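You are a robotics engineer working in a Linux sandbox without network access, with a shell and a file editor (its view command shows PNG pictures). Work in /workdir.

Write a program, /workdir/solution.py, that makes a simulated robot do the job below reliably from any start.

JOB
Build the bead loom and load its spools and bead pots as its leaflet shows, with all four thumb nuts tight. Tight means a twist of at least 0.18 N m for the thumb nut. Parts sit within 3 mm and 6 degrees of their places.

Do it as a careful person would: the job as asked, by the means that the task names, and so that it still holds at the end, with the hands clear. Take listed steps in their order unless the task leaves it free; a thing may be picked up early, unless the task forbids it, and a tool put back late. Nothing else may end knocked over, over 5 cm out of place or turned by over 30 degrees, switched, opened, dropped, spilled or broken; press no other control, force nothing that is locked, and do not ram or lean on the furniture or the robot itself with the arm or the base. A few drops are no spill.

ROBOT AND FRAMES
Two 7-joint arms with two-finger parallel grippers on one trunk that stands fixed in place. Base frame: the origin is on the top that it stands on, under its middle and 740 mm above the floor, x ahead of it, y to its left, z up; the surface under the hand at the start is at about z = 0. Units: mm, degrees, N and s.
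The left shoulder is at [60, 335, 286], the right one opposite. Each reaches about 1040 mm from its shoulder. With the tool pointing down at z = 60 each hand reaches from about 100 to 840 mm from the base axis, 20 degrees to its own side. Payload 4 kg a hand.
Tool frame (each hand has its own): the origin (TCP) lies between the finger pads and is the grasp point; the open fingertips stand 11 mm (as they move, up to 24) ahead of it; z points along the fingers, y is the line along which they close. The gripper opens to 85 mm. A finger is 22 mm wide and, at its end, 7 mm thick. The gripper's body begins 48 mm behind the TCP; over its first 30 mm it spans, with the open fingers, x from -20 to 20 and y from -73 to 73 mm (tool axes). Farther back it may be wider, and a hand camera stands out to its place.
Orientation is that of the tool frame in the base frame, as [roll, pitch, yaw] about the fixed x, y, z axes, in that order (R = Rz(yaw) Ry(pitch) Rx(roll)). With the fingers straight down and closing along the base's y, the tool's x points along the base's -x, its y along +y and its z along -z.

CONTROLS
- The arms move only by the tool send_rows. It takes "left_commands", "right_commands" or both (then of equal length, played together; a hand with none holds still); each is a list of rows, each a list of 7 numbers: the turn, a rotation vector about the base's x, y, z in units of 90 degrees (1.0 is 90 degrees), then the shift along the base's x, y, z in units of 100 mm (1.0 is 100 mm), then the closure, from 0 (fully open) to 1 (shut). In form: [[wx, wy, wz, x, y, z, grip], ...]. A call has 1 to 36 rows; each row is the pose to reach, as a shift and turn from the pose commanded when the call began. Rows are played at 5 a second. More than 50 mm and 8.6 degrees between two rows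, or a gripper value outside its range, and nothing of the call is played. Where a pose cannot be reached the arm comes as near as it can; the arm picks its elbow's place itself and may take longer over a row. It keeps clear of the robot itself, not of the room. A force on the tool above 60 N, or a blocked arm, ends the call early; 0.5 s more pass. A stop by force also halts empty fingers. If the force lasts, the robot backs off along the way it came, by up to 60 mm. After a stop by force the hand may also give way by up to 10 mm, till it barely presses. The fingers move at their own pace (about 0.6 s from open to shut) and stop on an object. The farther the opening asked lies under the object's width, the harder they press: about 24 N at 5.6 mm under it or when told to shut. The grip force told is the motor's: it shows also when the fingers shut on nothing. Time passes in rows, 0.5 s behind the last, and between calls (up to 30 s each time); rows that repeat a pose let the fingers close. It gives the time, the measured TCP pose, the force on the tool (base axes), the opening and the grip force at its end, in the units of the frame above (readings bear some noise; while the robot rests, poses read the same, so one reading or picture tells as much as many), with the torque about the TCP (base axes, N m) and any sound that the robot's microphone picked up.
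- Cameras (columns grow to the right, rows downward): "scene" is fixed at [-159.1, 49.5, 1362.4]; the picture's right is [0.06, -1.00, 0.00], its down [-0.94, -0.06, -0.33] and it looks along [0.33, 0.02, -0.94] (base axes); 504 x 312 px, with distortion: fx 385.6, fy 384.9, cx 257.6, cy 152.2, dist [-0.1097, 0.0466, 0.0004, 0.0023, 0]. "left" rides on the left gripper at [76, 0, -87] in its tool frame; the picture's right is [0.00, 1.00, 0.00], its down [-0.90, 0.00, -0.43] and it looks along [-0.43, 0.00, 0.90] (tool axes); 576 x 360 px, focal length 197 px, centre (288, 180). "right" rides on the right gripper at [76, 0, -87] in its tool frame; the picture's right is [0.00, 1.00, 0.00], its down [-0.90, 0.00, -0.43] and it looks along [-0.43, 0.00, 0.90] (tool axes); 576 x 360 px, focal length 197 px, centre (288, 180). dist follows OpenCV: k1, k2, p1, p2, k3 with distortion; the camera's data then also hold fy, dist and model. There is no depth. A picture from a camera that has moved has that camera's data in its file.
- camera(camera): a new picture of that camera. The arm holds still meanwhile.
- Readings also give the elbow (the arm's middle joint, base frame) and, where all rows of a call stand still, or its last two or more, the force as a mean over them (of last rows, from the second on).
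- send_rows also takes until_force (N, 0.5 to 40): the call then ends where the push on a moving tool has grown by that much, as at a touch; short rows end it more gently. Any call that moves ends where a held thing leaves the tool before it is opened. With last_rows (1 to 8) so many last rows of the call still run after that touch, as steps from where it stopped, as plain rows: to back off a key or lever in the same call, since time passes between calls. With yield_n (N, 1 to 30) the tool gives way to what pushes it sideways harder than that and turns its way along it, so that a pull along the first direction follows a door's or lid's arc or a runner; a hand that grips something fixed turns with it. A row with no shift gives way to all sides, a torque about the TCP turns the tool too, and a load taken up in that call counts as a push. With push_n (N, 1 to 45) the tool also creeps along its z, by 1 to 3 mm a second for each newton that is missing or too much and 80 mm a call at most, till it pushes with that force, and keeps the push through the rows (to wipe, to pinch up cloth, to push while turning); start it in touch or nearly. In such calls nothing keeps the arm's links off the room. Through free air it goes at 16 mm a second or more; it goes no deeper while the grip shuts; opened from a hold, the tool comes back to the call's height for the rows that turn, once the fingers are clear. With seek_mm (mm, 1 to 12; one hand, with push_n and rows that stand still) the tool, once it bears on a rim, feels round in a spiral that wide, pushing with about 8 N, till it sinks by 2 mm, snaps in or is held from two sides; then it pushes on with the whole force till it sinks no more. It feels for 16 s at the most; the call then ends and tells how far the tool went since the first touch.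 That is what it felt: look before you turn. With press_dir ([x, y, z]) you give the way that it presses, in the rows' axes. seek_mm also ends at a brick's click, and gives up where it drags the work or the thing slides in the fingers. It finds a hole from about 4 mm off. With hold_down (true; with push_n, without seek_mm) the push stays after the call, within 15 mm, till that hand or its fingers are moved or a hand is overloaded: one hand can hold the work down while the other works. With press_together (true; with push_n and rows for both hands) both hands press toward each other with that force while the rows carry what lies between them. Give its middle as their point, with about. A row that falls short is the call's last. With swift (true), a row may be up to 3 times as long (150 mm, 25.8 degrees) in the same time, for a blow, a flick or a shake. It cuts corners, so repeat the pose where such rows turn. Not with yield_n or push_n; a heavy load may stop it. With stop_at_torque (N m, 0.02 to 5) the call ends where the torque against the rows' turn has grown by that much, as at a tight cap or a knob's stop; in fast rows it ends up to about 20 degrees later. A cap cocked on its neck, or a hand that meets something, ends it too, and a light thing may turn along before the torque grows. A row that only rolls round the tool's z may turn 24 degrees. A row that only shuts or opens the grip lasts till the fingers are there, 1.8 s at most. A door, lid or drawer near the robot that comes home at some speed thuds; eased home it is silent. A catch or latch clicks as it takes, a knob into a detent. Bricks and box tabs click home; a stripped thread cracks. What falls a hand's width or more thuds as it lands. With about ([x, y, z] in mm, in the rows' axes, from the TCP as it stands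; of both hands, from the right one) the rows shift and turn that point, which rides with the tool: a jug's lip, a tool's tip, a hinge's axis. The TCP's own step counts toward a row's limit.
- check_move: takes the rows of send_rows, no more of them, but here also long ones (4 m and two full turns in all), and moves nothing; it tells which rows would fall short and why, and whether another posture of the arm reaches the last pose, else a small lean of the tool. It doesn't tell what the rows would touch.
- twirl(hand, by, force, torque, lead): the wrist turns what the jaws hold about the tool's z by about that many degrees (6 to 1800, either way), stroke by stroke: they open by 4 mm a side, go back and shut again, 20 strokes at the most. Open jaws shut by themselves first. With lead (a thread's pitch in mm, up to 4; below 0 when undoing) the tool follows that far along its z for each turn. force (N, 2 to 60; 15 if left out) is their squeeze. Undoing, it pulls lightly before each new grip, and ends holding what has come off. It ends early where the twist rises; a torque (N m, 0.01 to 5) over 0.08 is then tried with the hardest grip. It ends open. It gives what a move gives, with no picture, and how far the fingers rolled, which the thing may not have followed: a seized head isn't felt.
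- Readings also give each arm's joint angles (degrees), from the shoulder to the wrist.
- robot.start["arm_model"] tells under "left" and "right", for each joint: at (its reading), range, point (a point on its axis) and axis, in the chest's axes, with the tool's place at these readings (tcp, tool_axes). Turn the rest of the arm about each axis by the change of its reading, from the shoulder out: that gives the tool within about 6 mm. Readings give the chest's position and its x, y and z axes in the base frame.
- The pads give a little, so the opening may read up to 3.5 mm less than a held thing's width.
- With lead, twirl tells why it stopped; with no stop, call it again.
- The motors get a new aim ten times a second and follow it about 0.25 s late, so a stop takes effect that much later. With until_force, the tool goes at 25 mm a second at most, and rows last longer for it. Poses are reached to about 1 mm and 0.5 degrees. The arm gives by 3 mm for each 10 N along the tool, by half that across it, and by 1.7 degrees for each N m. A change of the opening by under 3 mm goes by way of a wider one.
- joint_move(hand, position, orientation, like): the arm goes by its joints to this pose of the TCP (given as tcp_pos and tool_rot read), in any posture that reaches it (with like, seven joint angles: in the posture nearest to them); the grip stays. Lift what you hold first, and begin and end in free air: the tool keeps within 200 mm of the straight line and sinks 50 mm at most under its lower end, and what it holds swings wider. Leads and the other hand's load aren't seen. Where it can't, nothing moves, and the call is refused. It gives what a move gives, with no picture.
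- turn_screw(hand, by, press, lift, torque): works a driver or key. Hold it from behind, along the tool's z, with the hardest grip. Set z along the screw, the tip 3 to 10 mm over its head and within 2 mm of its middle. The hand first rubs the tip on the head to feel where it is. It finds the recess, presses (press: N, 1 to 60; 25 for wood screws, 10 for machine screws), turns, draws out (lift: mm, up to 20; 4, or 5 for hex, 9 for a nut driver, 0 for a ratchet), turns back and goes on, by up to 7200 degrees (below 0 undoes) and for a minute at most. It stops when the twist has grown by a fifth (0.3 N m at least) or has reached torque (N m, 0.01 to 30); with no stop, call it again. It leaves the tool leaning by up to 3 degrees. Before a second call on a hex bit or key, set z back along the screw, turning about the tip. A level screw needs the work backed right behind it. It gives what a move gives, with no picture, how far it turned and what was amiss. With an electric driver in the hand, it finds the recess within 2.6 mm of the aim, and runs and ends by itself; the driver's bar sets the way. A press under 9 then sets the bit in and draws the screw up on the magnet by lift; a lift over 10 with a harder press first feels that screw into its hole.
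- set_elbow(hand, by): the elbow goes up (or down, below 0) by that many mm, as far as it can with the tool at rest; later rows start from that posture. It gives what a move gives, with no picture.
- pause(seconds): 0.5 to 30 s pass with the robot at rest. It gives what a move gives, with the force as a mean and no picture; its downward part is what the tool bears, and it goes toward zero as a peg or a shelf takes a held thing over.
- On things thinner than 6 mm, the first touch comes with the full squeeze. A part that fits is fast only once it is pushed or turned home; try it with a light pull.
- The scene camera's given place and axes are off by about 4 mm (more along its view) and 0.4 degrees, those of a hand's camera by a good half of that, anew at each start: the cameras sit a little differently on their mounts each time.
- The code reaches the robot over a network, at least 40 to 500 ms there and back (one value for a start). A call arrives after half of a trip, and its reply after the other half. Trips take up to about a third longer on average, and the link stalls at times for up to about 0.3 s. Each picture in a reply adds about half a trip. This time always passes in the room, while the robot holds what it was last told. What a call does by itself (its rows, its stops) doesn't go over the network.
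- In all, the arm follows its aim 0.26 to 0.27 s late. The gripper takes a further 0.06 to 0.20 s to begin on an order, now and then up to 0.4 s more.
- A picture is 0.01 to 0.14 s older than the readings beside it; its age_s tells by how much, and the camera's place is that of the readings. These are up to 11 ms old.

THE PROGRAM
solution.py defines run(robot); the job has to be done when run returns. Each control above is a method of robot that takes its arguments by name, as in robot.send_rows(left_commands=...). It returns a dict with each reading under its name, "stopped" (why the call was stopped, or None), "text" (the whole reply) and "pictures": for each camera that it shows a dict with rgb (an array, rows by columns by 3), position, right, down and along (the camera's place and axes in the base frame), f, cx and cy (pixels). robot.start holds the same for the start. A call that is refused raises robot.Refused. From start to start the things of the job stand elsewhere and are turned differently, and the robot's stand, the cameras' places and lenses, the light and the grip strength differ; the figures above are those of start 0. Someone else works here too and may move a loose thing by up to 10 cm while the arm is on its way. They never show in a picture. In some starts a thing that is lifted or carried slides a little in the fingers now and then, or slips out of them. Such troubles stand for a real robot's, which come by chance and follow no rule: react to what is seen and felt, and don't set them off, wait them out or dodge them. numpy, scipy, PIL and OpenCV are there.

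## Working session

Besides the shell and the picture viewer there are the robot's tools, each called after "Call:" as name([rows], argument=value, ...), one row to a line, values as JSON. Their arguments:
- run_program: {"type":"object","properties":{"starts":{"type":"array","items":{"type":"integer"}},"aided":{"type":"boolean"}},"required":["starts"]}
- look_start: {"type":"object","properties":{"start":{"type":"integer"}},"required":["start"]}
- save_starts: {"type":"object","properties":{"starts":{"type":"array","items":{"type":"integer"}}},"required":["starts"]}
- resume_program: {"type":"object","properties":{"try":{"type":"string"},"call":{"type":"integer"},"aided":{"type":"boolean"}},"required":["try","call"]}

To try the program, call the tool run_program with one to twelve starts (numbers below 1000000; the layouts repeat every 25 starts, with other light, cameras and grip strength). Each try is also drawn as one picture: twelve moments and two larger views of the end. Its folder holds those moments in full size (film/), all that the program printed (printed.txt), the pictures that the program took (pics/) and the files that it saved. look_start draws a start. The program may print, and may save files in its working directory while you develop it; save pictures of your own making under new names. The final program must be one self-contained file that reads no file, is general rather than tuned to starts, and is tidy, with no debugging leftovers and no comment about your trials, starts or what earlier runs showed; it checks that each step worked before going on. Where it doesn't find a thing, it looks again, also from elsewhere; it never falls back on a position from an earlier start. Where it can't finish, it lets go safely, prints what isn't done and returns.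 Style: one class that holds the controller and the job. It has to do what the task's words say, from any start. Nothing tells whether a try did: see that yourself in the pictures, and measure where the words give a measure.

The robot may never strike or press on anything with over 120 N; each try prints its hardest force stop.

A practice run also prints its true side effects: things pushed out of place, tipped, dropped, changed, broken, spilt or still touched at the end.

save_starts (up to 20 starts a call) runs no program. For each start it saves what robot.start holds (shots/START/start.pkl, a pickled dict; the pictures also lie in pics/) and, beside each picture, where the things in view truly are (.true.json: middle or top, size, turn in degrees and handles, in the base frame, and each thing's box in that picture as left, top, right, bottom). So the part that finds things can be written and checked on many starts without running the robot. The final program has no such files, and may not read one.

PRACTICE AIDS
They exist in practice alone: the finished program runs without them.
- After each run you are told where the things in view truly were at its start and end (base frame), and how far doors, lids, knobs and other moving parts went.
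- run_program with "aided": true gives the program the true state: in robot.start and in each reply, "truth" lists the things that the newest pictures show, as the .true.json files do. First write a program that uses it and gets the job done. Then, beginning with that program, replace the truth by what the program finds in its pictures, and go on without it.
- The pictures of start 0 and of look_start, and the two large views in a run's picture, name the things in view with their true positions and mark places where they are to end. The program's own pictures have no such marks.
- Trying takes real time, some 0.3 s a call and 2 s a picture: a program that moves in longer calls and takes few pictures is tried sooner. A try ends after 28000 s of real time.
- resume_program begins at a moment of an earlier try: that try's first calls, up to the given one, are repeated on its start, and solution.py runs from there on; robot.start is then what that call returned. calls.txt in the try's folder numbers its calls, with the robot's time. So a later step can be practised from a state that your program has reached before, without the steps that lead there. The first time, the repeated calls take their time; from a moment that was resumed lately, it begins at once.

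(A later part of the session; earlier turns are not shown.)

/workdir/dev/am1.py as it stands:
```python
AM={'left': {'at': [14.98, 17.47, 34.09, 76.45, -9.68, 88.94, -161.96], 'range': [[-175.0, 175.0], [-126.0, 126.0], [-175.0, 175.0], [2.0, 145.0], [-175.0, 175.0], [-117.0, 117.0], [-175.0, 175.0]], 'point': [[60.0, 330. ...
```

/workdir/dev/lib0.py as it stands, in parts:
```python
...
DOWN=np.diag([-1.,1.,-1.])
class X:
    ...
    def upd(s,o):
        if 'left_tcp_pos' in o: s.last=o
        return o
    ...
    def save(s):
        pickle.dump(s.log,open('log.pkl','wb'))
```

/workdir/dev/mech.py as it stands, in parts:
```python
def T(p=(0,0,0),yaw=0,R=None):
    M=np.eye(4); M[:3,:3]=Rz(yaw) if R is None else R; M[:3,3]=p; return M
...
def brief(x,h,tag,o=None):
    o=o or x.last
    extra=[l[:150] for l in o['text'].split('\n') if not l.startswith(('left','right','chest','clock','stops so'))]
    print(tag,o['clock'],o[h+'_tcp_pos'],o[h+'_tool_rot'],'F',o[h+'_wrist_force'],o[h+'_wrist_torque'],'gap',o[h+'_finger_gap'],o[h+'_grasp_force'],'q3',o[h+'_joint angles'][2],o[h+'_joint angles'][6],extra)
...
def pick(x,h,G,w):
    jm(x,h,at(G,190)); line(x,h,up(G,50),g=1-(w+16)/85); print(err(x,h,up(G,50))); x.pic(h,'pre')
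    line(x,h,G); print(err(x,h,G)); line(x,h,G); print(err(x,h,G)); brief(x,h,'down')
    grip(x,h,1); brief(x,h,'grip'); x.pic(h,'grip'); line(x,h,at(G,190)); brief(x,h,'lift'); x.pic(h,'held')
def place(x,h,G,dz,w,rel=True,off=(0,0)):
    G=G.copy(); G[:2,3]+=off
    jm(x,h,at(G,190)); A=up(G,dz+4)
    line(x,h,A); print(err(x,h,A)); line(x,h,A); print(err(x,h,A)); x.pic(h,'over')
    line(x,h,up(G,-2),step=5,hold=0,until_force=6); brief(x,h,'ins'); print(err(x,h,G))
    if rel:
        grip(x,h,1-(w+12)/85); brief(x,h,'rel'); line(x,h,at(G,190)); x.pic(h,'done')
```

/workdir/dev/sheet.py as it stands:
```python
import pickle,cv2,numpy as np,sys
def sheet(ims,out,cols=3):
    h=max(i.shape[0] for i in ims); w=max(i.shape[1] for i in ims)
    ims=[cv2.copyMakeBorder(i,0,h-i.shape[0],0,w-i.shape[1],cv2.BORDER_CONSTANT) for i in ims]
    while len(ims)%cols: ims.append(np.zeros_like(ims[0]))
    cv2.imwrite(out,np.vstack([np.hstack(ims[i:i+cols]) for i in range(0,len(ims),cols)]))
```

Call:
resume_program(try="006_start1", call=70)

```text
start 1: the program ran to its end; ended at 419 s after 38 calls; force stops 0; side effects: none; picture: runs/009_start1/film.png
truly, at the start (base frame, mm): loom base middle [359.0, 205.0, 47.0], turned -90.0 degrees; loom cheek middle [212.0, 472.0, 26.0], turned 0.0 degrees; loom cheek middle [73.0, 149.0, 26.0], turned -2.0 degrees; loom cheek middle [186.0, -46.0, 26.0], turned -76.0 degrees; loom cheek middle [263.0, -13.0, 26.0], turned 27.0 degrees; warp roller middle [332.0, 385.0, 12.0], turned -84.0 degrees; comb bar middle [361.0, 468.0, 10.0], turned 38.0 degrees; spool pin middle [264.0, 307.0, 31.0], turned 76.0 degrees; warp roller middle [451.0, -69.0, 12.0], turned -33.0 degrees; comb bar middle [109.0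, 23.0, 10.0], turned -25.0 degrees; spool pin middle [473.0, 121.0, 31.0], turned 56.0 degrees; blue thread spool middle [468.0, 24.0, 18.0], turned 75.0 degrees; yellow thread spool middle [467.0, 164.0, 18.0], turned -171.0 degrees; red bead pot middle [356.0, -53.0, 16.0], turned -178.0 degrees; white bead pot middle [473.0, 462.0, 16.0], turned -42.0 degrees; teal bead pot middle [485.0, 223.0, 16.0], turned 9.0 degrees
truly, at the end (base frame, mm): loom base middle [356.0, 204.0, 47.0], turned -90.0 degrees; loom cheek middle [212.0, 472.0, 26.0], turned 0.0 degrees; loom cheek middle [73.0, 149.0, 26.0], turned -2.0 degrees; loom cheek middle [301.0, 101.0, 44.0], turned -90.0 degrees; loom cheek middle [381.0, 101.0, 44.0], turned -90.0 degrees; warp roller middle [341.0, 82.0, 44.0], turned -90.0 degrees; comb bar middle [341.0, 125.0, 79.0], turned -90.0 degrees; spool pin middle [264.0, 307.0, 31.0], turned 76.0 degrees; warp roller middle [451.0, -69.0, 12.0], turned -33.0 degrees; comb bar middle [109.0, 23.0, 10.0], turned -25.0 degrees; spool pin middle [473.0, 121.0, 31.0], turned 56.0 degrees; blue thread spool middle [468.0, 24.0, 18.0], turned 75.0 degrees; yellow thread spool middle [467.0, 164.0, 18.0], turned -171.0 degrees; red bead pot middle [356.0, -53.0, 16.0], turned -178.0 degrees; white bead pot middle [473.0, 462.0, 16.0], turned -42.0 degrees; teal bead pot middle [485.0, 223.0, 16.0], turned 9.0 degrees
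 [0.4, 1.0, 0.3] [-0.01, 0.01, -0.04] gap 43.9 0.1 q3 -2.7 -61.5 []
grip 174.4 [129.1, 244.0, 27.6] [-179.8, 19.9, 0.5] F [0.6, -0.5, 0.1] [-0.01, 0.0, 0.0] gap 25.7 21.7 q3 -2.7 -61.5 []
set 186.1 [256.5, -26.2, 27.6] [179.9, 20.1, 0.2] F [-0.4, 0.1, 0.3] [0.0, 0.02, -0.01] gap 25.7 22.1 q3 -1.5 -29.4 ["stopped in row 2 (right hand): the force on the tool changed by as much as was asked; the commanded pose now lies on the row's line, as far along as t"]
(array([ 0.1,  0.7, -0.4]), array([ 0. , -0.3,  0.1]))
(array([ 0.4,  1.5, -0.6]), array([-0.1, -0.2, -0.4]))
(array([-0.1, -1.1,  0.6]), array([0.2, 0.2, 0.1]))
down 202.5 [249.9, -26.1, 30.6] [179.8, 0.2, -89.9] F [0.0, 0.2, -0.7] [0.0, 0.02, 0.01] gap 41.5 0.0 q3 0.1 -146.6 []
grip 204.1 [249.9, -26.0, 30.5] [179.8, 0.2, -89.9] F [-0.3, -0.2, 0.1] [-0.01, 0.01, 0.0] gap 25.7 21.6 q3 0.1 -146.6 []
lift 207.2 [250.0, -26.3, 191.2] [180.0, -0.4, -89.9] F [0.4, 0.9, -0.7] [-0.02, -0.03, 0.01] gap 25.7 22.1 q3 1.9 -147.3 []
(array([ 0.1, -1. ,  1. ]), array([0.1, 0.1, 0. ]))
(array([ 0. ,  0.2, -0.4]), array([-0.2, -0.3,  0. ]))
ins 215.0 [304.8, 126.6, 119.4] [-180.0, 0.3, -89.9] F [1.3, 2.1, 0.5] [0.06, -0.05, -0.02] gap 25.7 21.7 q3 0.7 -150.9 []
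(array([-0.2, -0.4, -1.6]), array([0.3, 0. , 0.1]))
twirl 274.4 [303.2, 125.9, 115.9] [179.5, 0.4, -90.4] F [-0.2, -0.3, -0.6] [0.02, -0.01, 0.01] gap 39.8 0.1 q3 26.1 -134.8 ['fingers rolled: 720.0', 'strokes: 5']
dict_keys(['stopped', 'text', 'clock', 'left_tcp_pos', 'left_tool_rot', 'left_wrist_force', 'left_mean force', 'left_wrist_torque', 'left_finger_gap', 'left_grasp_force', 'left_joint angles', 'left_elbow', 'right_tcp_pos', 'right_tool_rot', 'right_wrist_force', 'right_mean force', 'right_wrist_torque', 'right_finger_gap', 'right_grasp_force', 'right_joint angles', 'right_elbow', 'chest position', 'chest axes', 'fingers rolled', 'strokes', 'pictures'])
twirl 333.9 [303.3, 124.9, 115.7] [179.2, 0.6, -90.5] F [-1.1, 0.3, 0.0] [0.01, 0.01, -0.02] gap 38.3 0.0 q3 26.3 -134.4 ['fingers rolled: 720.0', 'strokes: 5']
twirl 400.4 [301.8, 125.6, 113.3] [-179.8, 1.2, -56.0] F [-0.1, -0.4, 0.9] [-0.03, 0.03, 0.01] gap 37.0 0.1 q3 17.3 -105.4 ['fingers rolled: 680.0', 'strokes: 6', 'stopped: the twist at the wrist rose to the torque asked for']
twirl 416.0 [301.7, 125.5, 113.1] [-179.5, 1.2, -56.2] F [0.2, 0.6, -0.6] [0.02, 0.01, 0.02] gap 38.5 0.0 q3 17.1 -105.7 ['fingers rolled: 55.0', 'strokes: 2', 'stopped: the twist at the wrist rose to the torque asked for']
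```

```bash
cd /workdir; cat runs/009_start1/calls.txt | tail -15; cd dev; python3 - <<'EOF'
import pickle,cv2,numpy as np
from sheet import sheet
L=pickle.load(open('../runs/009_start1/log.pkl','rb'))
print([e['tag'] for e in L])
sheet([cv2.resize(np.ascontiguousarray(e['pic']['rgb'][::-1,::-1,::-1][90:270,170:410]),None,fx=2.4,fy=2.4,interpolation=cv2.INTER_CUBIC) for e in L[3:12]],'../v/a.png',3)
EOF
```

```text
94 210.0 s joint_move
95 212.0 s send_rows
96 213.4 s send_rows
97 213.7 s camera
98 215.0 s send_rows
99 274.4 s twirl
100 274.7 s camera
101 333.9 s twirl
102 334.2 s camera
103 400.4 s twirl
104 400.6 s camera
105 416.0 s twirl
106 416.3 s camera
107 418.4 s send_rows
108 418.6 s camera
['pre', 'held', 'set', 'pre', 'grip', 'held', 'over', 'tw', 'tw', 'tw', 'tw', 'end']
```

View /workdir/v/a.png

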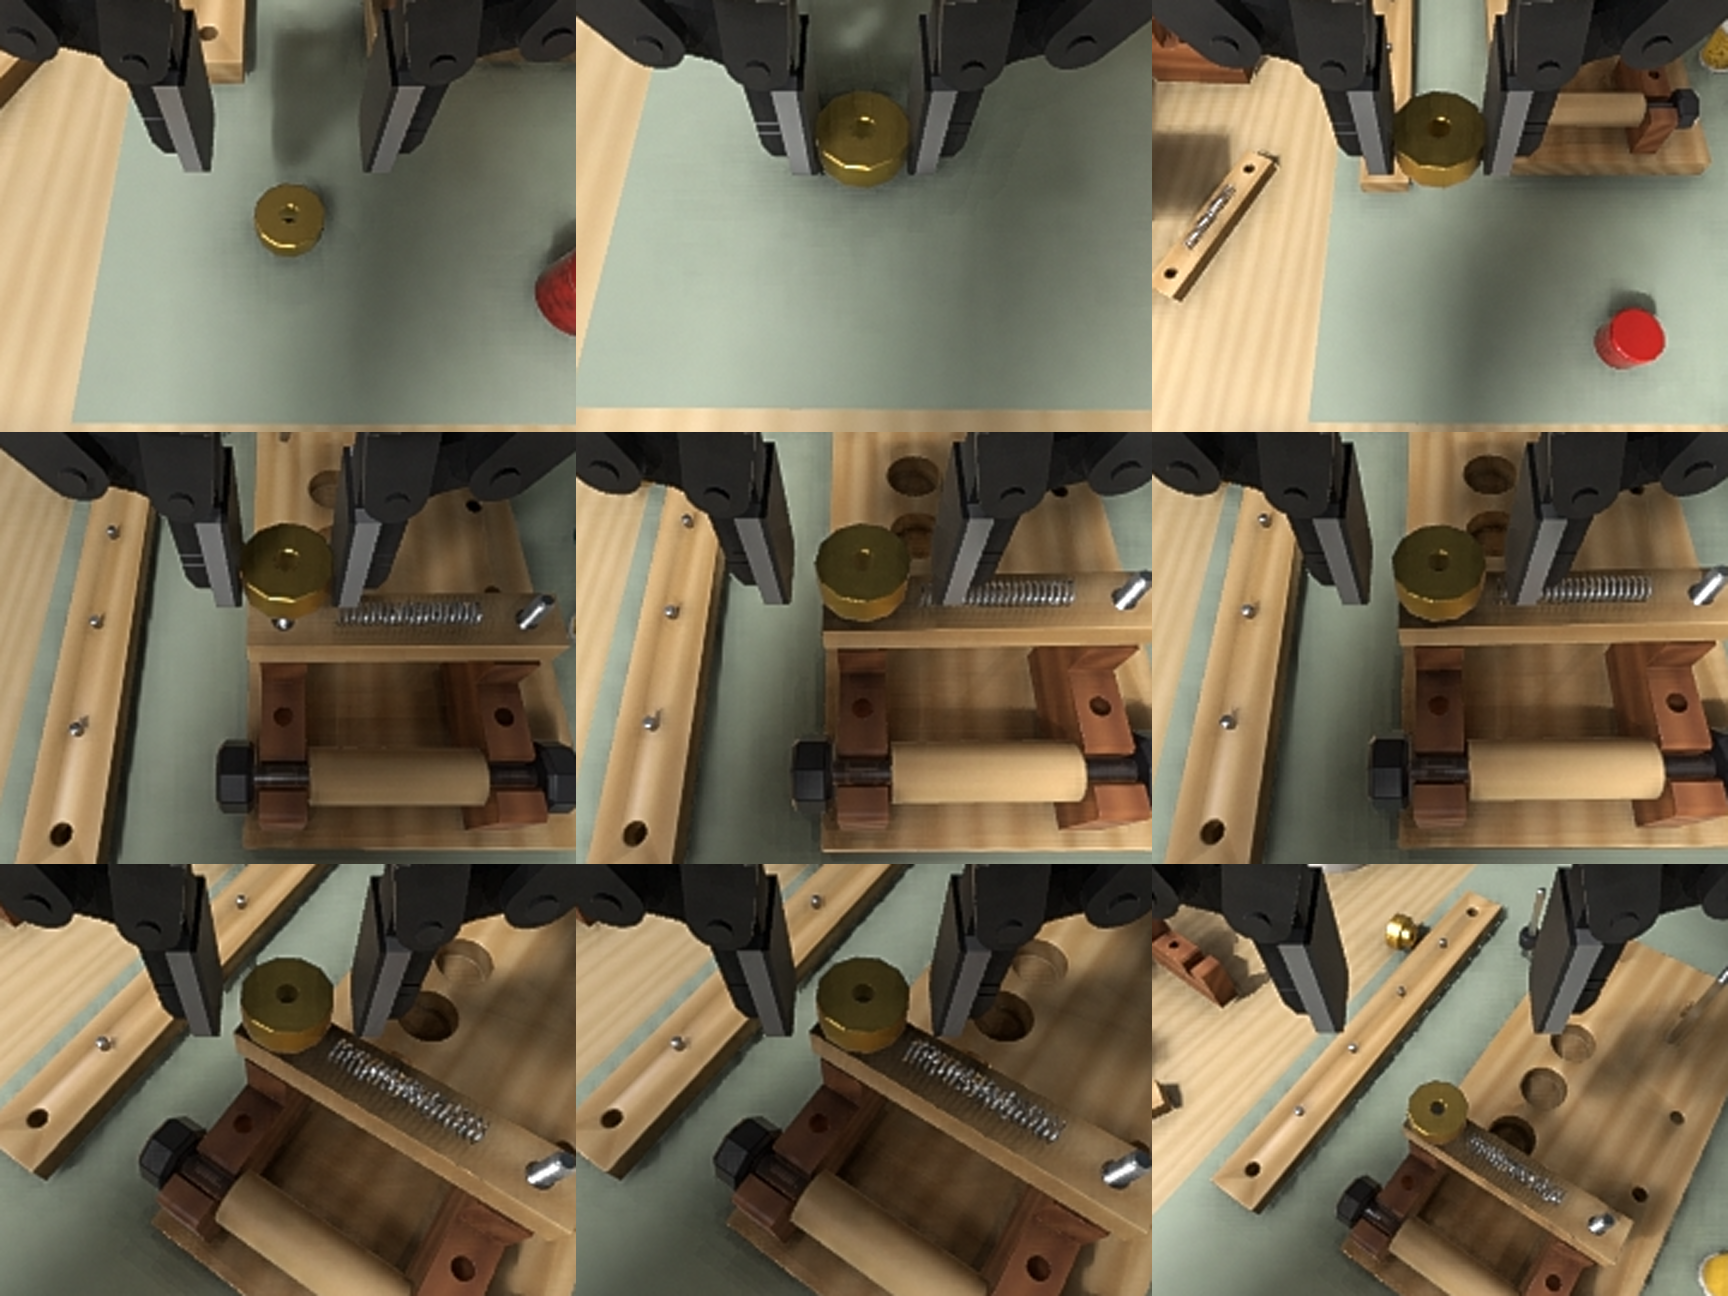

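```bash
cd /workdir; cat > dev/e5.py <<'EOF'
def rows(x,h,rs,**kw): return x.upd(x.r.send_rows(**{h+'_commands':[[float(v) for v in r] for r in rs]},**kw))
def run(robot):
    x=X(robot); h='right'; x.g[h]=1
    robot.start['arm_model']=AM
    rows(x,h,[[0,0,0,0,0,-0.01*i,1] for i in range(1,12)],until_force=4); brief(x,h,'press')
    rows(x,h,[[0,0,0,0,0,0,1]]*3); brief(x,h,'press')
    op=1-36/85
    a=280
    for s in range(9):
        rows(x,h,[[0,0,0,0,0,0,op]]); 
        n=12
        rows(x,h,[[0,0,min(i,n)*a/n/90,0,0,0,op] for i in range(1,n+2)]); brief(x,h,'back')
        rows(x,h,[[0,0,0,0,0,0,1-23/85]]*2); brief(x,h,'grip')
        o=rows(x,h,[[0,0,-min(i,n)*a/n/90,0,0,-min(i,n)/n*a/360/100,1-23/85] for i in range(1,n+2)],stop_at_torque=0.08); brief(x,h,'turn')
        if o['stopped']: break
    rows(x,h,[[0,0,0,0,0,0,op]]); rows(x,h,[[0,0,i*20/90,0,0,0,op] for i in (1,2,3,3)]); rows(x,h,[[0,0,0,0,0,0,1]]*2); brief(x,h,'hard')
    for k in range(25):
        o=rows(x,h,[[0,0,-2/90,0,0,0,1]]*2); brief(x,h,'step')
EOF
cat dev/lib0.py dev/kin0.py dev/mech.py dev/am1.py dev/e5.py > solution.py
```

```text
(no output)
```

Call:
resume_program(try="009_start1", call=98)

```text
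start 1: the program ran to its end; ended at 263 s after 34 calls; force stops 0; side effects: loom nut0 is still touched; picture: runs/010_start1/film.png
truly, at the start (base frame, mm): loom base middle [359.0, 205.0, 47.0], turned -90.0 degrees; loom cheek middle [212.0, 472.0, 26.0], turned 0.0 degrees; loom cheek middle [73.0, 149.0, 26.0], turned -2.0 degrees; loom cheek middle [186.0, -46.0, 26.0], turned -76.0 degrees; loom cheek middle [263.0, -13.0, 26.0], turned 27.0 degrees; warp roller middle [332.0, 385.0, 12.0], turned -84.0 degrees; comb bar middle [361.0, 468.0, 10.0], turned 38.0 degrees; spool pin middle [264.0, 307.0, 31.0], turned 76.0 degrees; warp roller middle [451.0, -69.0, 12.0], turned -33.0 degrees; comb bar middle [109.0, 23.0, 10.0], turned -25.0 degrees; spool pin middle [473.0, 121.0, 31.0], turned 56.0 degrees; blue thread spool middle [468.0, 24.0, 18.0], turned 75.0 degrees; yellow thread spool middle [467.0, 164.0, 18.0], turned -171.0 degrees; red bead pot middle [356.0, -53.0, 16.0], turned -178.0 degrees; white bead pot middle [473.0, 462.0, 16.0], turned -42.0 degrees; teal bead pot middle [485.0, 223.0, 16.0], turned 9.0 degrees
truly, at the end (base frame, mm): loom base middle [358.0, 204.0, 47.0], turned -90.0 degrees; loom cheek middle [212.0, 472.0, 26.0], turned 0.0 degrees; loom cheek middle [73.0, 149.0, 26.0], turned -2.0 degrees; loom cheek middle [303.0, 102.0, 44.0], turned -90.0 degrees; loom cheek middle [383.0, 101.0, 44.0], turned -90.0 degrees; warp roller middle [343.0, 83.0, 44.0], turned -90.0 degrees; comb bar middle [343.0, 126.0, 80.0], turned -90.0 degrees; spool pin middle [264.0, 307.0, 31.0], turned 76.0 degrees; warp roller middle [451.0, -69.0, 12.0], turned -33.0 degrees; comb bar middle [109.0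, 23.0, 10.0], turned -25.0 degrees; spool pin middle [473.0, 121.0, 31.0], turned 56.0 degrees; blue thread spool middle [468.0, 24.0, 18.0], turned 75.0 degrees; yellow thread spool middle [467.0, 164.0, 18.0], turned -171.0 degrees; red bead pot middle [356.0, -53.0, 16.0], turned -178.0 degrees; white bead pot middle [473.0, 462.0, 16.0], turned -42.0 degrees; teal bead pot middle [485.0, 223.0, 16.0], turned 9.0 degrees
 126.4, 116.9] [-179.7, -0.2, -159.3] F [-0.1, 0.0, -0.8] [-0.03, 0.02, 0.05] gap 25.6 21.1 q3 -82.7 91.1 []
step 240.5 [303.7, 126.5, 116.8] [-179.6, -0.4, -161.2] F [-1.3, -2.2, -0.1] [0.03, 0.01, 0.05] gap 25.6 21.5 q3 -82.3 89.5 []
step 241.7 [303.7, 126.5, 116.8] [-179.6, -0.4, -163.5] F [-0.5, -1.2, 0.7] [0.08, 0.03, 0.0] gap 25.6 21.5 q3 -82.8 87.0 []
step 242.9 [303.8, 126.5, 116.8] [-179.7, -0.4, -165.4] F [-0.8, 1.1, -0.1] [0.03, 0.04, 0.01] gap 25.6 22.2 q3 -82.5 85.2 []
step 244.1 [303.8, 126.5, 116.8] [-179.8, -0.4, -167.4] F [0.1, -0.4, 0.0] [0.03, -0.01, -0.01] gap 25.6 21.6 q3 -82.2 83.4 []
step 245.3 [303.8, 126.5, 116.8] [-179.8, -0.4, -169.4] F [0.8, 0.2, 0.3] [0.01, 0.02, 0.0] gap 25.6 21.6 q3 -81.9 81.5 []
step 246.4 [303.7, 126.5, 116.8] [-179.7, -0.2, -171.2] F [-1.5, -0.2, -0.2] [-0.06, -0.05, 0.04] gap 25.6 21.4 q3 -81.5 79.8 []
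step 247.6 [303.8, 126.5, 116.8] [-179.6, -0.3, -173.2] F [-1.7, 2.2, 0.9] [-0.04, -0.01, 0.03] gap 25.6 21.8 q3 -81.1 78.0 []
step 248.8 [303.8, 126.6, 116.8] [-179.5, -0.4, -175.4] F [-2.3, -1.7, 0.5] [-0.03, 0.03, 0.03] gap 25.6 21.8 q3 -80.7 76.0 []
step 250.1 [303.8, 126.6, 116.8] [-179.5, -0.5, -177.3] F [-0.7, 0.0, 0.1] [0.02, 0.03, -0.02] gap 25.6 21.8 q3 -80.4 74.3 []
step 251.2 [303.8, 126.6, 116.8] [-179.6, -0.4, -179.4] F [-2.0, -3.4, 0.7] [0.01, 0.02, -0.02] gap 25.6 22.0 q3 -80.0 72.3 []
step 252.4 [303.8, 126.3, 116.7] [-179.6, -0.4, 178.9] F [-0.7, -0.8, 0.2] [0.02, 0.01, 0.0] gap 25.6 22.1 q3 -79.7 70.8 []
step 253.6 [303.8, 126.3, 116.7] [-179.6, -0.4, 176.8] F [-0.4, 0.2, -0.2] [-0.02, 0.01, 0.0] gap 25.6 21.3 q3 -80.1 68.6 []
step 254.8 [303.8, 126.4, 116.7] [-179.5, -0.4, 174.6] F [-0.2, -0.4, 0.1] [-0.05, 0.02, -0.01] gap 25.6 21.2 q3 -79.7 66.5 []
step 256.8 [303.9, 126.4, 116.8] [-179.5, -0.5, 172.8] F [0.2, 0.6, -2.4] [-0.03, 0.05, 0.06] gap 25.6 22.2 q3 -79.4 65.0 []
step 258.0 [302.7, 127.0, 116.8] [-179.7, -0.3, 170.6] F [0.1, -0.1, -0.4] [0.01, -0.02, 0.0] gap 25.6 21.3 q3 -79.0 62.5 []
step 259.2 [302.7, 127.0, 116.8] [-179.7, -0.3, 168.6] F [0.3, -0.5, -0.6] [0.0, -0.02, 0.04] gap 25.6 21.6 q3 -78.6 60.7 []
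step 260.4 [302.7, 127.1, 116.8] [-179.6, -0.4, 166.9] F [-2.0, -2.7, 0.5] [0.03, 0.01, 0.0] gap 25.6 22.3 q3 -78.3 59.3 []
step 261.6 [302.9, 127.1, 116.9] [-179.6, -0.6, 164.9] F [-1.9, -1.9, -0.3] [0.03, 0.02, 0.02] gap 25.6 21.3 q3 -78.0 57.7 []
step 262.8 [303.4, 127.0, 116.8] [-179.5, -0.5, 162.6] F [-1.2, -2.9, -0.1] [0.08, 0.07, 0.04] gap 25.6 22.0 q3 -77.5 55.5 []
```

```bash
cd /workdir; cut -c1-220 runs/010_start1/printed.txt
```

```text
press 216.2 [304.3, 126.2, 118.4] [179.9, 0.1, -90.0] F [0.1, 0.4, 0.3] [-0.02, -0.04, 0.04] gap 25.6 21.8 q3 0.7 -150.9 ["stopped in row 2 (right hand): the force on the tool changed by as much as was asked; the command
press 217.6 [304.3, 126.2, 118.4] [179.9, 0.1, -90.0] F [-0.4, -0.2, 0.6] [0.03, -0.01, 0.02] gap 25.6 21.9 q3 0.7 -150.9 []
back 224.7 [304.7, 127.4, 118.8] [179.7, 0.0, -169.8] F [0.3, -0.1, 0.7] [-0.05, -0.02, 0.01] gap 35.5 0.1 q3 -73.0 84.8 []
grip 226.1 [305.1, 126.5, 118.3] [179.9, 0.0, -169.9] F [-0.2, -2.7, -0.1] [-0.08, -0.01, 0.02] gap 24.3 2.9 q3 -72.9 84.8 []
turn 227.6 [303.1, 126.9, 117.0] [-179.7, -0.3, 152.5] F [-1.2, -0.3, -0.8] [-0.03, 0.04, 0.0] gap 24.0 3.0 q3 -48.3 60.6 ['stopped in row 3 (right hand): the held thing left the tool; the commanded pose is now the measu
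hard 232.1 [303.7, 126.2, 117.0] [-179.8, -0.2, -147.5] F [-1.1, 0.0, 0.2] [-0.01, 0.0, -0.02] gap 25.6 22.1 q3 -84.7 102.1 []
step 233.3 [303.6, 126.2, 117.0] [-179.8, -0.2, -149.2] F [1.0, 0.6, 0.1] [-0.01, -0.01, -0.03] gap 25.6 21.5 q3 -84.4 100.5 []
step 234.5 [303.6, 126.3, 117.0] [-179.7, -0.3, -151.3] F [0.6, -3.6, 0.9] [-0.02, 0.06, 0.02] gap 25.6 22.0 q3 -84.1 98.7 []
step 235.7 [303.7, 126.4, 117.0] [-179.8, -0.5, -153.2] F [-0.9, -3.7, 0.7] [-0.03, 0.05, -0.01] gap 25.6 21.8 q3 -83.8 97.0 []
step 236.9 [303.8, 126.6, 116.9] [-179.4, -0.4, -155.2] F [-0.9, -2.3, -0.1] [0.03, 0.09, 0.05] gap 25.6 21.3 q3 -83.2 95.1 []
step 238.1 [303.6, 126.5, 116.9] [-179.5, 0.0, -157.3] F [1.4, -2.1, 1.2] [-0.06, 0.0, 0.0] gap 25.6 21.5 q3 -82.9 92.8 []
step 239.3 [303.7, 126.4, 116.9] [-179.7, -0.2, -159.3] F [-0.1, 0.0, -0.8] [-0.03, 0.02, 0.05] gap 25.6 21.1 q3 -82.7 91.1 []
step 240.5 [303.7, 126.5, 116.8] [-179.6, -0.4, -161.2] F [-1.3, -2.2, -0.1] [0.03, 0.01, 0.05] gap 25.6 21.5 q3 -82.3 89.5 []
step 241.7 [303.7, 126.5, 116.8] [-179.6, -0.4, -163.5] F [-0.5, -1.2, 0.7] [0.08, 0.03, 0.0] gap 25.6 21.5 q3 -82.8 87.0 []
step 242.9 [303.8, 126.5, 116.8] [-179.7, -0.4, -165.4] F [-0.8, 1.1, -0.1] [0.03, 0.04, 0.01] gap 25.6 22.2 q3 -82.5 85.2 []
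step 244.1 [303.8, 126.5, 116.8] [-179.8, -0.4, -167.4] F [0.1, -0.4, 0.0] [0.03, -0.01, -0.01] gap 25.6 21.6 q3 -82.2 83.4 []
step 245.3 [303.8, 126.5, 116.8] [-179.8, -0.4, -169.4] F [0.8, 0.2, 0.3] [0.01, 0.02, 0.0] gap 25.6 21.6 q3 -81.9 81.5 []
step 246.4 [303.7, 126.5, 116.8] [-179.7, -0.2, -171.2] F [-1.5, -0.2, -0.2] [-0.06, -0.05, 0.04] gap 25.6 21.4 q3 -81.5 79.8 []
step 247.6 [303.8, 126.5, 116.8] [-179.6, -0.3, -173.2] F [-1.7, 2.2, 0.9] [-0.04, -0.01, 0.03] gap 25.6 21.8 q3 -81.1 78.0 []
step 248.8 [303.8, 126.6, 116.8] [-179.5, -0.4, -175.4] F [-2.3, -1.7, 0.5] [-0.03, 0.03, 0.03] gap 25.6 21.8 q3 -80.7 76.0 []
step 250.1 [303.8, 126.6, 116.8] [-179.5, -0.5, -177.3] F [-0.7, 0.0, 0.1] [0.02, 0.03, -0.02] gap 25.6 21.8 q3 -80.4 74.3 []
step 251.2 [303.8, 126.6, 116.8] [-179.6, -0.4, -179.4] F [-2.0, -3.4, 0.7] [0.01, 0.02, -0.02] gap 25.6 22.0 q3 -80.0 72.3 []
step 252.4 [303.8, 126.3, 116.7] [-179.6, -0.4, 178.9] F [-0.7, -0.8, 0.2] [0.02, 0.01, 0.0] gap 25.6 22.1 q3 -79.7 70.8 []
step 253.6 [303.8, 126.3, 116.7] [-179.6, -0.4, 176.8] F [-0.4, 0.2, -0.2] [-0.02, 0.01, 0.0] gap 25.6 21.3 q3 -80.1 68.6 []
step 254.8 [303.8, 126.4, 116.7] [-179.5, -0.4, 174.6] F [-0.2, -0.4, 0.1] [-0.05, 0.02, -0.01] gap 25.6 21.2 q3 -79.7 66.5 []
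step 256.8 [303.9, 126.4, 116.8] [-179.5, -0.5, 172.8] F [0.2, 0.6, -2.4] [-0.03, 0.05, 0.06] gap 25.6 22.2 q3 -79.4 65.0 []
step 258.0 [302.7, 127.0, 116.8] [-179.7, -0.3, 170.6] F [0.1, -0.1, -0.4] [0.01, -0.02, 0.0] gap 25.6 21.3 q3 -79.0 62.5 []
step 259.2 [302.7, 127.0, 116.8] [-179.7, -0.3, 168.6] F [0.3, -0.5, -0.6] [0.0, -0.02, 0.04] gap 25.6 21.6 q3 -78.6 60.7 []
step 260.4 [302.7, 127.1, 116.8] [-179.6, -0.4, 166.9] F [-2.0, -2.7, 0.5] [0.03, 0.01, 0.0] gap 25.6 22.3 q3 -78.3 59.3 []
step 261.6 [302.9, 127.1, 116.9] [-179.6, -0.6, 164.9] F [-1.9, -1.9, -0.3] [0.03, 0.02, 0.02] gap 25.6 21.3 q3 -78.0 57.7 []
step 262.8 [303.4, 127.0, 116.8] [-179.5, -0.5, 162.6] F [-1.2, -2.9, -0.1] [0.08, 0.07, 0.04] gap 25.6 22.0 q3 -77.5 55.5 []
```

View /workdir/v/lefts.png

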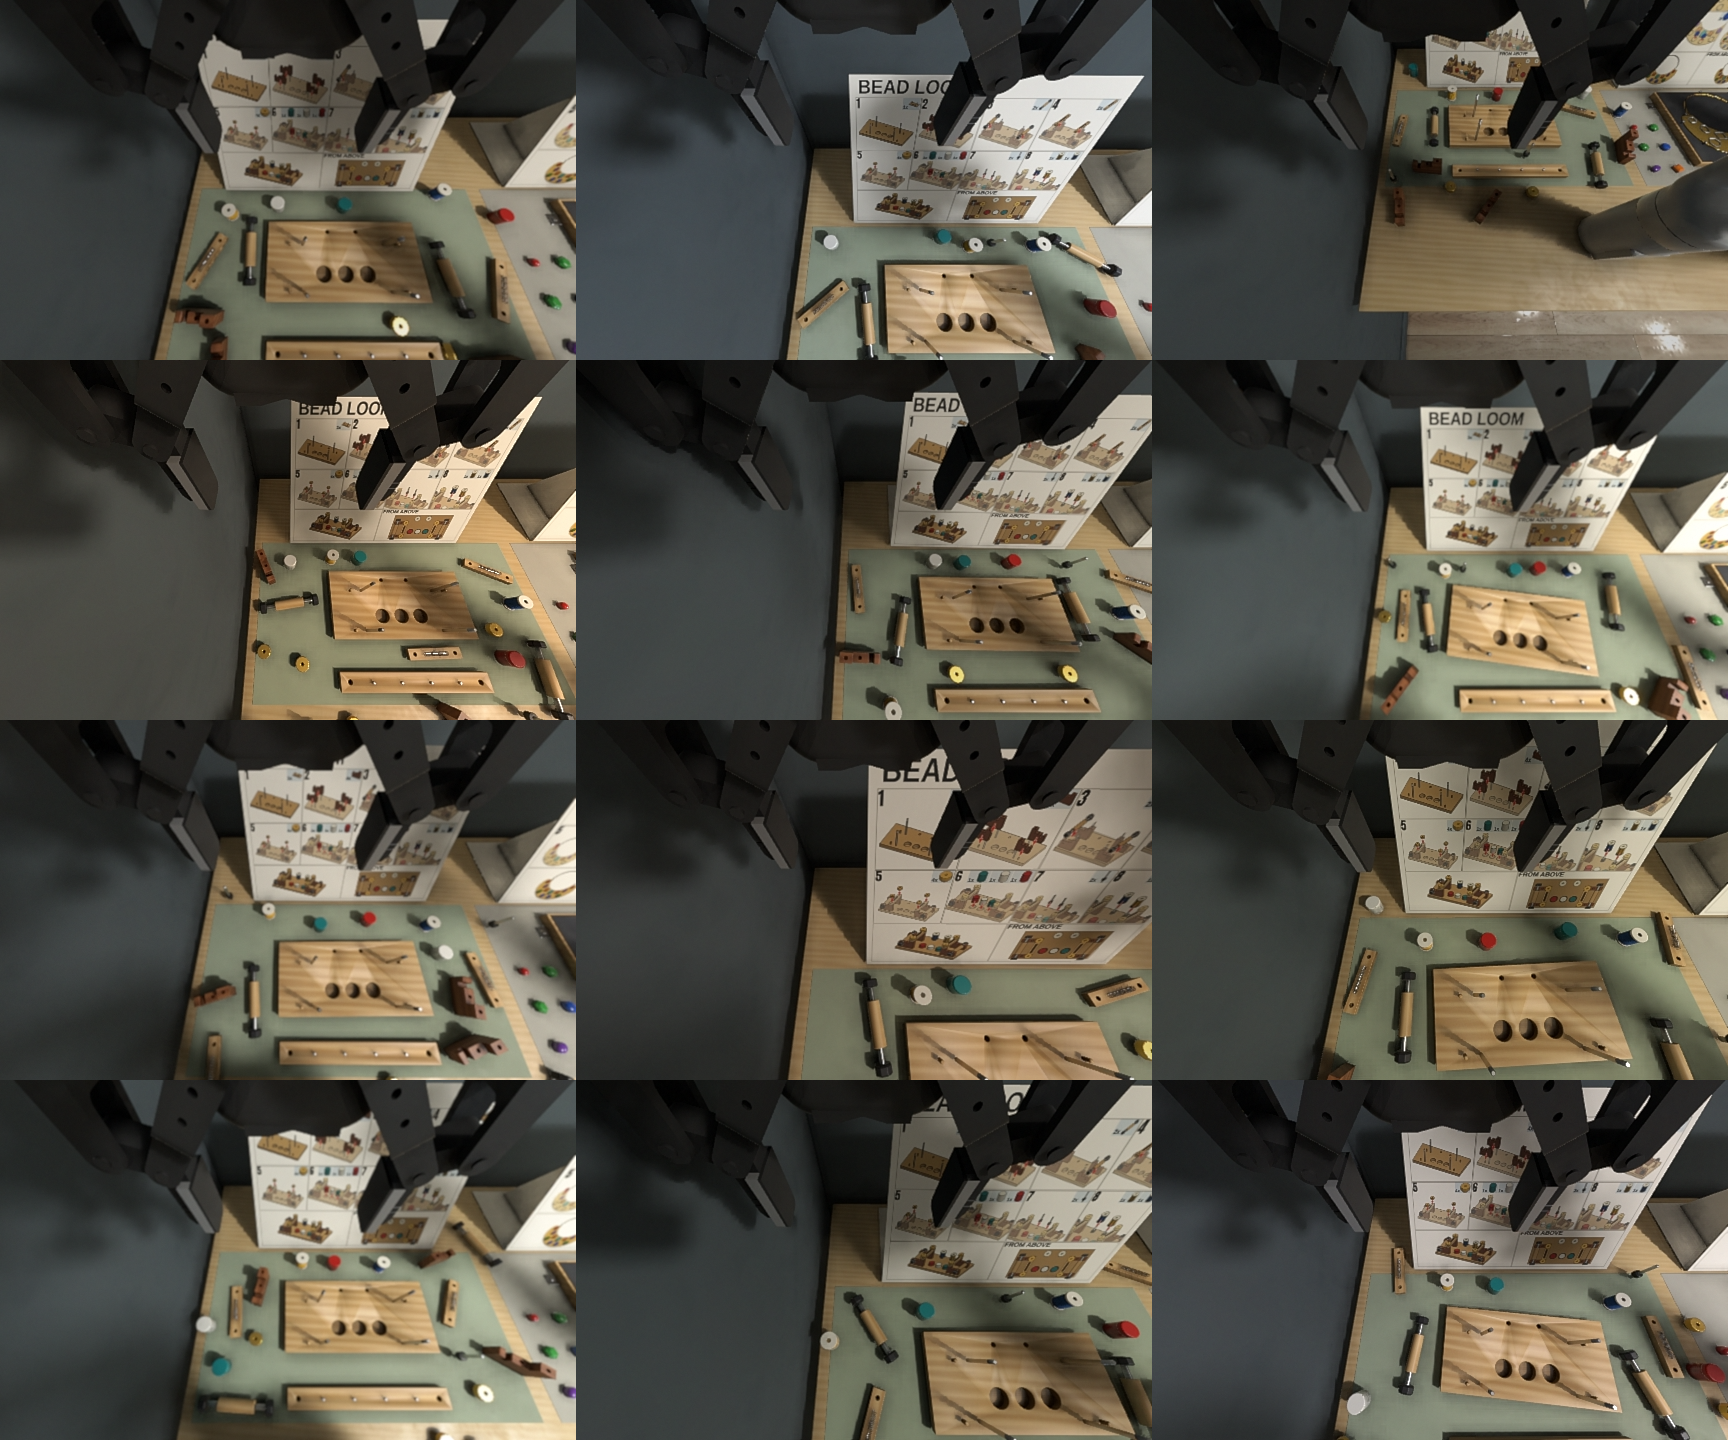

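```bash
cd /workdir; python3 - <<'EOF'
import pickle,json,numpy as np
names={}
for s in range(25):
    d=pickle.load(open(f'shots/{s}/start.pkl','rb'))
    th={}
    for c in ('scene','left','right'):
        for t in json.load(open(f'shots/{s}/pics/000_{c}.true.json'))['things']:
            th[(t['name'],tuple(t.get('centre',t.get('top',[0]))))]=t
    for k in th: names[k[0]]=names.get(k[0],0)+1
    b=[t for t in th.values() if t['name']=='loom base']
    print(s,d['left_tcp_pos'],d['right_tcp_pos'],np.round(d['pictures']['scene']['position']),b and (b[0]['centre'][:2],b[0]['yaw']),d['chest position'],d['arm_model']['left']['point'][0],[ (t['name'],t['centre'],t['tilt']) for t in th.values() if t.get('tilt',0)>3])
print(names)
EOF
```

```text
0 [408.7, 210.8, 325.6] [447.3, -107.2, 307.1] [-159.   50. 1362.] ([359.0, 105.0], -90.0) [-0.1, -0.2, 285.8] [60.0, 330.0, -128.3] [('thumb nut', [219.0, -46.0, 12.0], 61)]
1 [487.8, 393.7, 369.7] [376.2, -7.0, 275.4] [-112. -393.  743.] ([359.0, 205.0], -90.0) [0.0, 0.0, 285.8] [60.0, 330.0, -128.3] []
2 [62.2, 677.3, 352.7] [452.6, 81.7, 312.7] [  64.  660. 1108.] ([359.0, 505.0], -90.0) [-0.3, -0.3, 285.7] [60.0, 330.0, -128.3] []
3 [373.2, 395.0, 373.7] [375.7, 22.3, 354.3] [  39.  -34. 1078.] ([359.0, 155.0], -90.0) [0.0, -0.1, 285.7] [60.0, 330.0, -128.3] []
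4 [395.3, 372.7, 361.5] [374.8, 32.1, 322.9] [ -66.  -66. 1074.] ([364.0, 107.0], -91.0) [-0.0, -0.0, 285.8] [60.0, 330.0, -128.3] []
5 [400.1, 482.8, 379.0] [375.5, 21.7, 334.0] [ 40.  32. 982.] ([341.0, 316.0], -97.0) [-0.0, 0.0, 285.7] [60.0, 330.0, -128.3] []
6 [387.1, 531.9, 353.9] [376.2, 4.2, 361.0] [ -49. -334.  744.] ([343.0, 404.0], -89.0) [-0.0, -0.0, 285.9] [60.0, 330.0, -128.3] []
7 [498.5, 569.2, 277.1] [375.8, 16.0, 285.8] [-342.  354. 1335.] ([311.0, 360.0], -90.0) [-0.1, 0.1, 285.8] [60.0, 330.0, -128.3] [('spool pin', [214.0, 223.0, 13.0], 73)]
8 [391.1, 241.2, 295.2] [450.3, -93.2, 319.8] [-172. -456.  790.] ([294.0, 108.0], -87.0) [0.0, 0.0, 285.7] [60.0, 330.0, -128.3] []
9 [362.3, 545.2, 333.2] [373.6, 44.0, 289.3] [ -59. -300.  706.] ([359.0, 405.0], -90.0) [0.0, 0.1, 285.8] [60.0, 330.0, -128.3] []
10 [413.4, 352.7, 296.2] [376.1, 7.3, 348.8] [ -64.  -32. 1075.] ([302.0, 102.0], -90.0) [0.0, -0.0, 285.9] [60.0, 330.0, -128.3] []
11 [426.7, 459.4, 313.9] [374.8, 31.4, 328.8] [-453. -525. 1419.] ([350.0, 308.0], -96.0) [0.1, 0.0, 285.7] [60.0, 330.0, -128.3] []
12 [431.2, 455.4, 328.2] [376.2, 7.8, 364.8] [  44.   42. 1069.] ([359.0, 205.0], -90.0) [0.1, 0.1, 285.7] [60.0, 330.0, -128.3] []
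13 [349.8, 490.0, 378.9] [376.1, 4.7, 362.7] [  72.   33. 1004.] ([359.0, 406.0], -90.0) [0.0, -0.0, 285.7] [60.0, 330.0, -128.3] []
14 [255.1, 276.6, 308.9] [372.3, -53.8, 318.4] [-257. -336.  924.] ([348.0, 108.0], -92.0) [-0.1, -0.0, 286.0] [60.0, 330.0, -128.3] []
15 [349.7, 494.3, 356.3] [375.8, 14.5, 349.8] [  25.   38. 1095.] ([312.0, 251.0], -90.0) [0.1, -0.1, 285.7] [60.0, 330.0, -128.3] []
16 [418.0, 557.0, 295.0] [375.5, 20.6, 289.6] [ -26. -192.  905.] ([359.0, 367.0], -90.0) [-0.0, -0.2, 285.8] [60.0, 330.0, -128.3] []
17 [269.5, 372.4, 338.9] [375.0, 28.7, 351.3] [-252. -368.  745.] ([316.0, 223.0], -89.0) [-0.0, 0.1, 285.7] [60.0, 330.0, -128.3] []
18 [423.9, 461.8, 339.7] [375.4, 27.8, 367.1] [  86.  620. 1052.] ([353.0, 490.0], -88.0) [-0.1, -0.2, 285.8] [60.0, 330.0, -128.3] []
19 [166.9, 662.3, 301.5] [375.1, 25.2, 309.3] [  65.  119. 1001.] ([347.0, 402.0], -92.0) [0.2, -0.1, 285.8] [60.0, 330.0, -128.3] []
20 [412.1, 464.6, 345.7] [376.4, 3.1, 335.1] [  55.  553. 1032.] ([359.0, 405.0], -90.0) [-0.0, 0.0, 285.8] [60.0, 330.0, -128.3] []
21 [424.3, 177.4, 374.7] [445.3, -115.1, 335.7] [ -54.   51. 1068.] ([359.0, 105.0], -90.0) [-0.0, 0.0, 285.7] [60.0, 330.0, -128.3] []
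22 [426.5, 619.9, 299.4] [376.2, 9.4, 269.9] [  26.  178. 1004.] ([320.0, 363.0], -90.0) [0.1, -0.1, 285.8] [60.0, 330.0, -128.3] []
23 [424.0, 339.9, 350.9] [452.8, -79.8, 332.6] [ 111.   82. 1050.] ([359.0, 105.0], -90.0) [0.2, -0.1, 285.8] [60.0, 330.0, -128.3] []
24 [435.6, 325.1, 304.8] [373.1, -46.5, 315.4] [ -32.  167. 1076.] ([359.0, 105.0], -90.0) [0.0, -0.0, 285.8] [60.0, 330.0, -128.3] []
{'loom base': 25, 'loom cheek': 95, 'warp roller': 50, 'comb bar': 49, 'blue thread spool': 25, 'yellow thread spool': 25, 'red bead pot': 25, 'white bead pot': 25, 'teal bead pot': 25, 'thumb nut': 16, 'spool pin': 40}
```

```bash
cd /workdir; cat > dev/e6.py <<'EOF'
def run(robot):
    x=X(robot); h='left'; B=T([359,205,0],-90); D=T(R=DOWN)
    robot.start['arm_model']=AM
    g=T([0,0,38])@D
    pick(x,h,T([485,223,0],-45)@g,28); place(x,h,B@T([40,-26,6],0)@g,14,28)
    g=T([0,0,39.5])@D
    pick(x,h,T([473,121,0],-90)@g,16); place(x,h,B@T([-28,50,3],0)@g,16,16)
    g=T([0,0,40])@D
    pick(x,h,T([467,164,0],-45)@g,27); place(x,h,B@T([-28,50,25],0)@g,42,27)
    x.save()
EOF
cat dev/lib0.py dev/kin0.py dev/mech.py dev/am1.py dev/e6.py > solution.py
```

```text
(no output)
```

Call:
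resume_program(try="006_start1", call=70)

```text
start 1: the program ran to its end; ended at 242 s after 51 calls; force stops 0; side effects: none; picture: runs/011_start1/film.png
truly, at the start (base frame, mm): loom base middle [359.0, 205.0, 47.0], turned -90.0 degrees; loom cheek middle [212.0, 472.0, 26.0], turned 0.0 degrees; loom cheek middle [73.0, 149.0, 26.0], turned -2.0 degrees; loom cheek middle [186.0, -46.0, 26.0], turned -76.0 degrees; loom cheek middle [263.0, -13.0, 26.0], turned 27.0 degrees; warp roller middle [332.0, 385.0, 12.0], turned -84.0 degrees; comb bar middle [361.0, 468.0, 10.0], turned 38.0 degrees; spool pin middle [264.0, 307.0, 31.0], turned 76.0 degrees; warp roller middle [451.0, -69.0, 12.0], turned -33.0 degrees; comb bar middle [109.0, 23.0, 10.0], turned -25.0 degrees; spool pin middle [473.0, 121.0, 31.0], turned 56.0 degrees; blue thread spool middle [468.0, 24.0, 18.0], turned 75.0 degrees; yellow thread spool middle [467.0, 164.0, 18.0], turned -171.0 degrees; red bead pot middle [356.0, -53.0, 16.0], turned -178.0 degrees; white bead pot middle [473.0, 462.0, 16.0], turned -42.0 degrees; teal bead pot middle [485.0, 223.0, 16.0], turned 9.0 degrees
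truly, at the end (base frame, mm): loom base middle [359.0, 205.0, 47.0], turned -90.0 degrees; loom cheek middle [212.0, 472.0, 26.0], turned 0.0 degrees; loom cheek middle [73.0, 149.0, 26.0], turned -2.0 degrees; loom cheek middle [305.0, 102.0, 44.0], turned -90.0 degrees; loom cheek middle [385.0, 102.0, 44.0], turned -90.0 degrees; warp roller middle [344.0, 83.0, 44.0], turned -90.0 degrees; comb bar middle [345.0, 126.0, 80.0], turned -90.0 degrees; spool pin middle [264.0, 307.0, 31.0], turned 76.0 degrees; warp roller middle [451.0, -69.0, 12.0], turned -33.0 degrees; comb bar middle [109.0, 23.0, 10.0], turned -25.0 degrees; spool pin middle [474.0, 120.0, 31.0], turned 62.0 degrees; blue thread spool middle [468.0, 24.0, 18.0], turned 75.0 degrees; yellow thread spool middle [413.0, 235.0, 36.0], turned 145.0 degrees; red bead pot middle [356.0, -53.0, 16.0], turned -178.0 degrees; white bead pot middle [473.0, 462.0, 16.0], turned -42.0 degrees; teal bead pot middle [334.0, 166.0, 21.0], turned -36.0 degrees
.2, 221.7, 190.3] [180.0, 0.1, 135.1] F [0.1, 0.9, -0.7] [0.0, -0.01, 0.01] gap 28.0 22.1 q3 3.7 -147.4 []
(array([ 0.6,  0.3, -0.9]), array([-0.4,  0.2, -0.2]))
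(array([-0.8, -0.1,  0.1]), array([-0. , -0.1, -0.2]))
ins 181.7 [333.5, 165.1, 42.9] [-179.9, 0.2, 90.2] F [-2.4, -2.2, -0.4] [-0.06, 0.03, -0.02] gap 28.0 21.9 q3 0.0 -120.2 []
(array([ 0.5,  0.1, -1.1]), array([-0.2,  0.1,  0.2]))
rel 183.1 [334.2, 165.6, 42.6] [179.8, -0.2, 90.2] F [-0.9, -0.2, 0.5] [0.01, 0.0, 0.01] gap 40.0 0.0 q3 0.8 -120.8 []
(array([-0.7,  0.8, -0.9]), array([-0. , -0.4, -0.3]))
(array([ 0.4, -1.4, -0.4]), array([ 0. , -0.3,  0.2]))
(array([ 0.3, -0.2,  1. ]), array([ 0. ,  0.4, -0.3]))
down 194.4 [473.3, 120.8, 40.5] [-179.6, 0.0, 89.7] F [0.5, -1.4, -0.3] [0.02, -0.03, -0.04] gap 32.0 0.0 q3 1.7 -114.4 []
grip 196.0 [473.2, 120.9, 40.4] [-179.6, 0.0, 89.7] F [0.9, -0.3, -0.4] [-0.03, 0.01, 0.02] gap 15.8 21.6 q3 1.7 -114.4 []
lift 199.1 [473.8, 120.7, 190.8] [180.0, 0.1, 90.2] F [0.0, 0.9, 0.1] [0.0, 0.0, 0.0] gap 0.1 17.3 q3 2.0 -115.7 ['stopped in row 10 (left hand): the held thing left the tool; the commanded pose is now the measured one']
(array([-0.3, -1.9, -0.9]), array([ 0.1,  0.2, -0.1]))
(array([-0.4, -0.6,  0.4]), array([ 0.1,  0.1, -0.1]))
ins 207.6 [409.3, 234.9, 42.0] [179.7, 0.1, 89.9] F [0.7, 1.0, 4.4] [0.04, -0.02, 0.02] gap 0.1 11.9 q3 1.4 -102.9 []
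(array([ 0.3,  1.9, -0.5]), array([-0.1, -0.3, -0.1]))
rel 209.6 [409.1, 235.0, 42.0] [179.8, 0.1, 89.9] F [-0.7, 0.2, 0.9] [0.01, -0.04, -0.04] gap 28.1 0.2 q3 1.4 -102.8 []
(array([-1.2,  0.5,  0.4]), array([-0.21,  0.21,  0.3 ]))
(array([ 0. ,  1. , -1.1]), array([-0.  , -0.42, -0.2 ]))
(array([ 0.6, -0.7,  0.6]), array([-0.14,  0.28,  0.3 ]))
down 222.3 [467.6, 163.3, 40.6] [-179.7, -0.1, 135.3] F [0.0, 0.3, 0.0] [0.01, 0.01, 0.04] gap 42.6 0.1 q3 1.8 -155.0 []
grip 223.7 [467.6, 163.3, 40.5] [-179.7, -0.1, 135.3] F [0.4, 0.4, 0.1] [-0.04, 0.02, 0.0] gap 26.7 21.6 q3 1.8 -155.0 []
lift 226.9 [466.5, 163.5, 190.4] [179.7, 0.0, 134.7] F [0.7, -0.7, -0.2] [-0.03, -0.02, 0.02] gap 26.7 21.8 q3 1.6 -156.5 []
(array([-0.3,  0.2,  0.2]), array([-0.1, -0. ,  0.1]))
(array([-0.2,  0.1,  0.3]), array([-0.1, -0. ,  0.1]))
ins 237.4 [410.5, 233.3, 61.3] [-179.7, -0.2, 90.1] F [-0.3, 0.0, 0.0] [0.01, -0.01, -0.02] gap 26.7 22.3 q3 1.1 -104.3 []
(array([ 1.5,  0.3, -3.7]), array([0.2, 0.3, 0.1]))
rel 238.8 [410.8, 233.0, 61.8] [-179.7, -0.2, 89.7] F [-0.3, -0.2, -1.1] [0.0, -0.01, -0.02] gap 38.6 0.1 q3 1.1 -104.1 []
```

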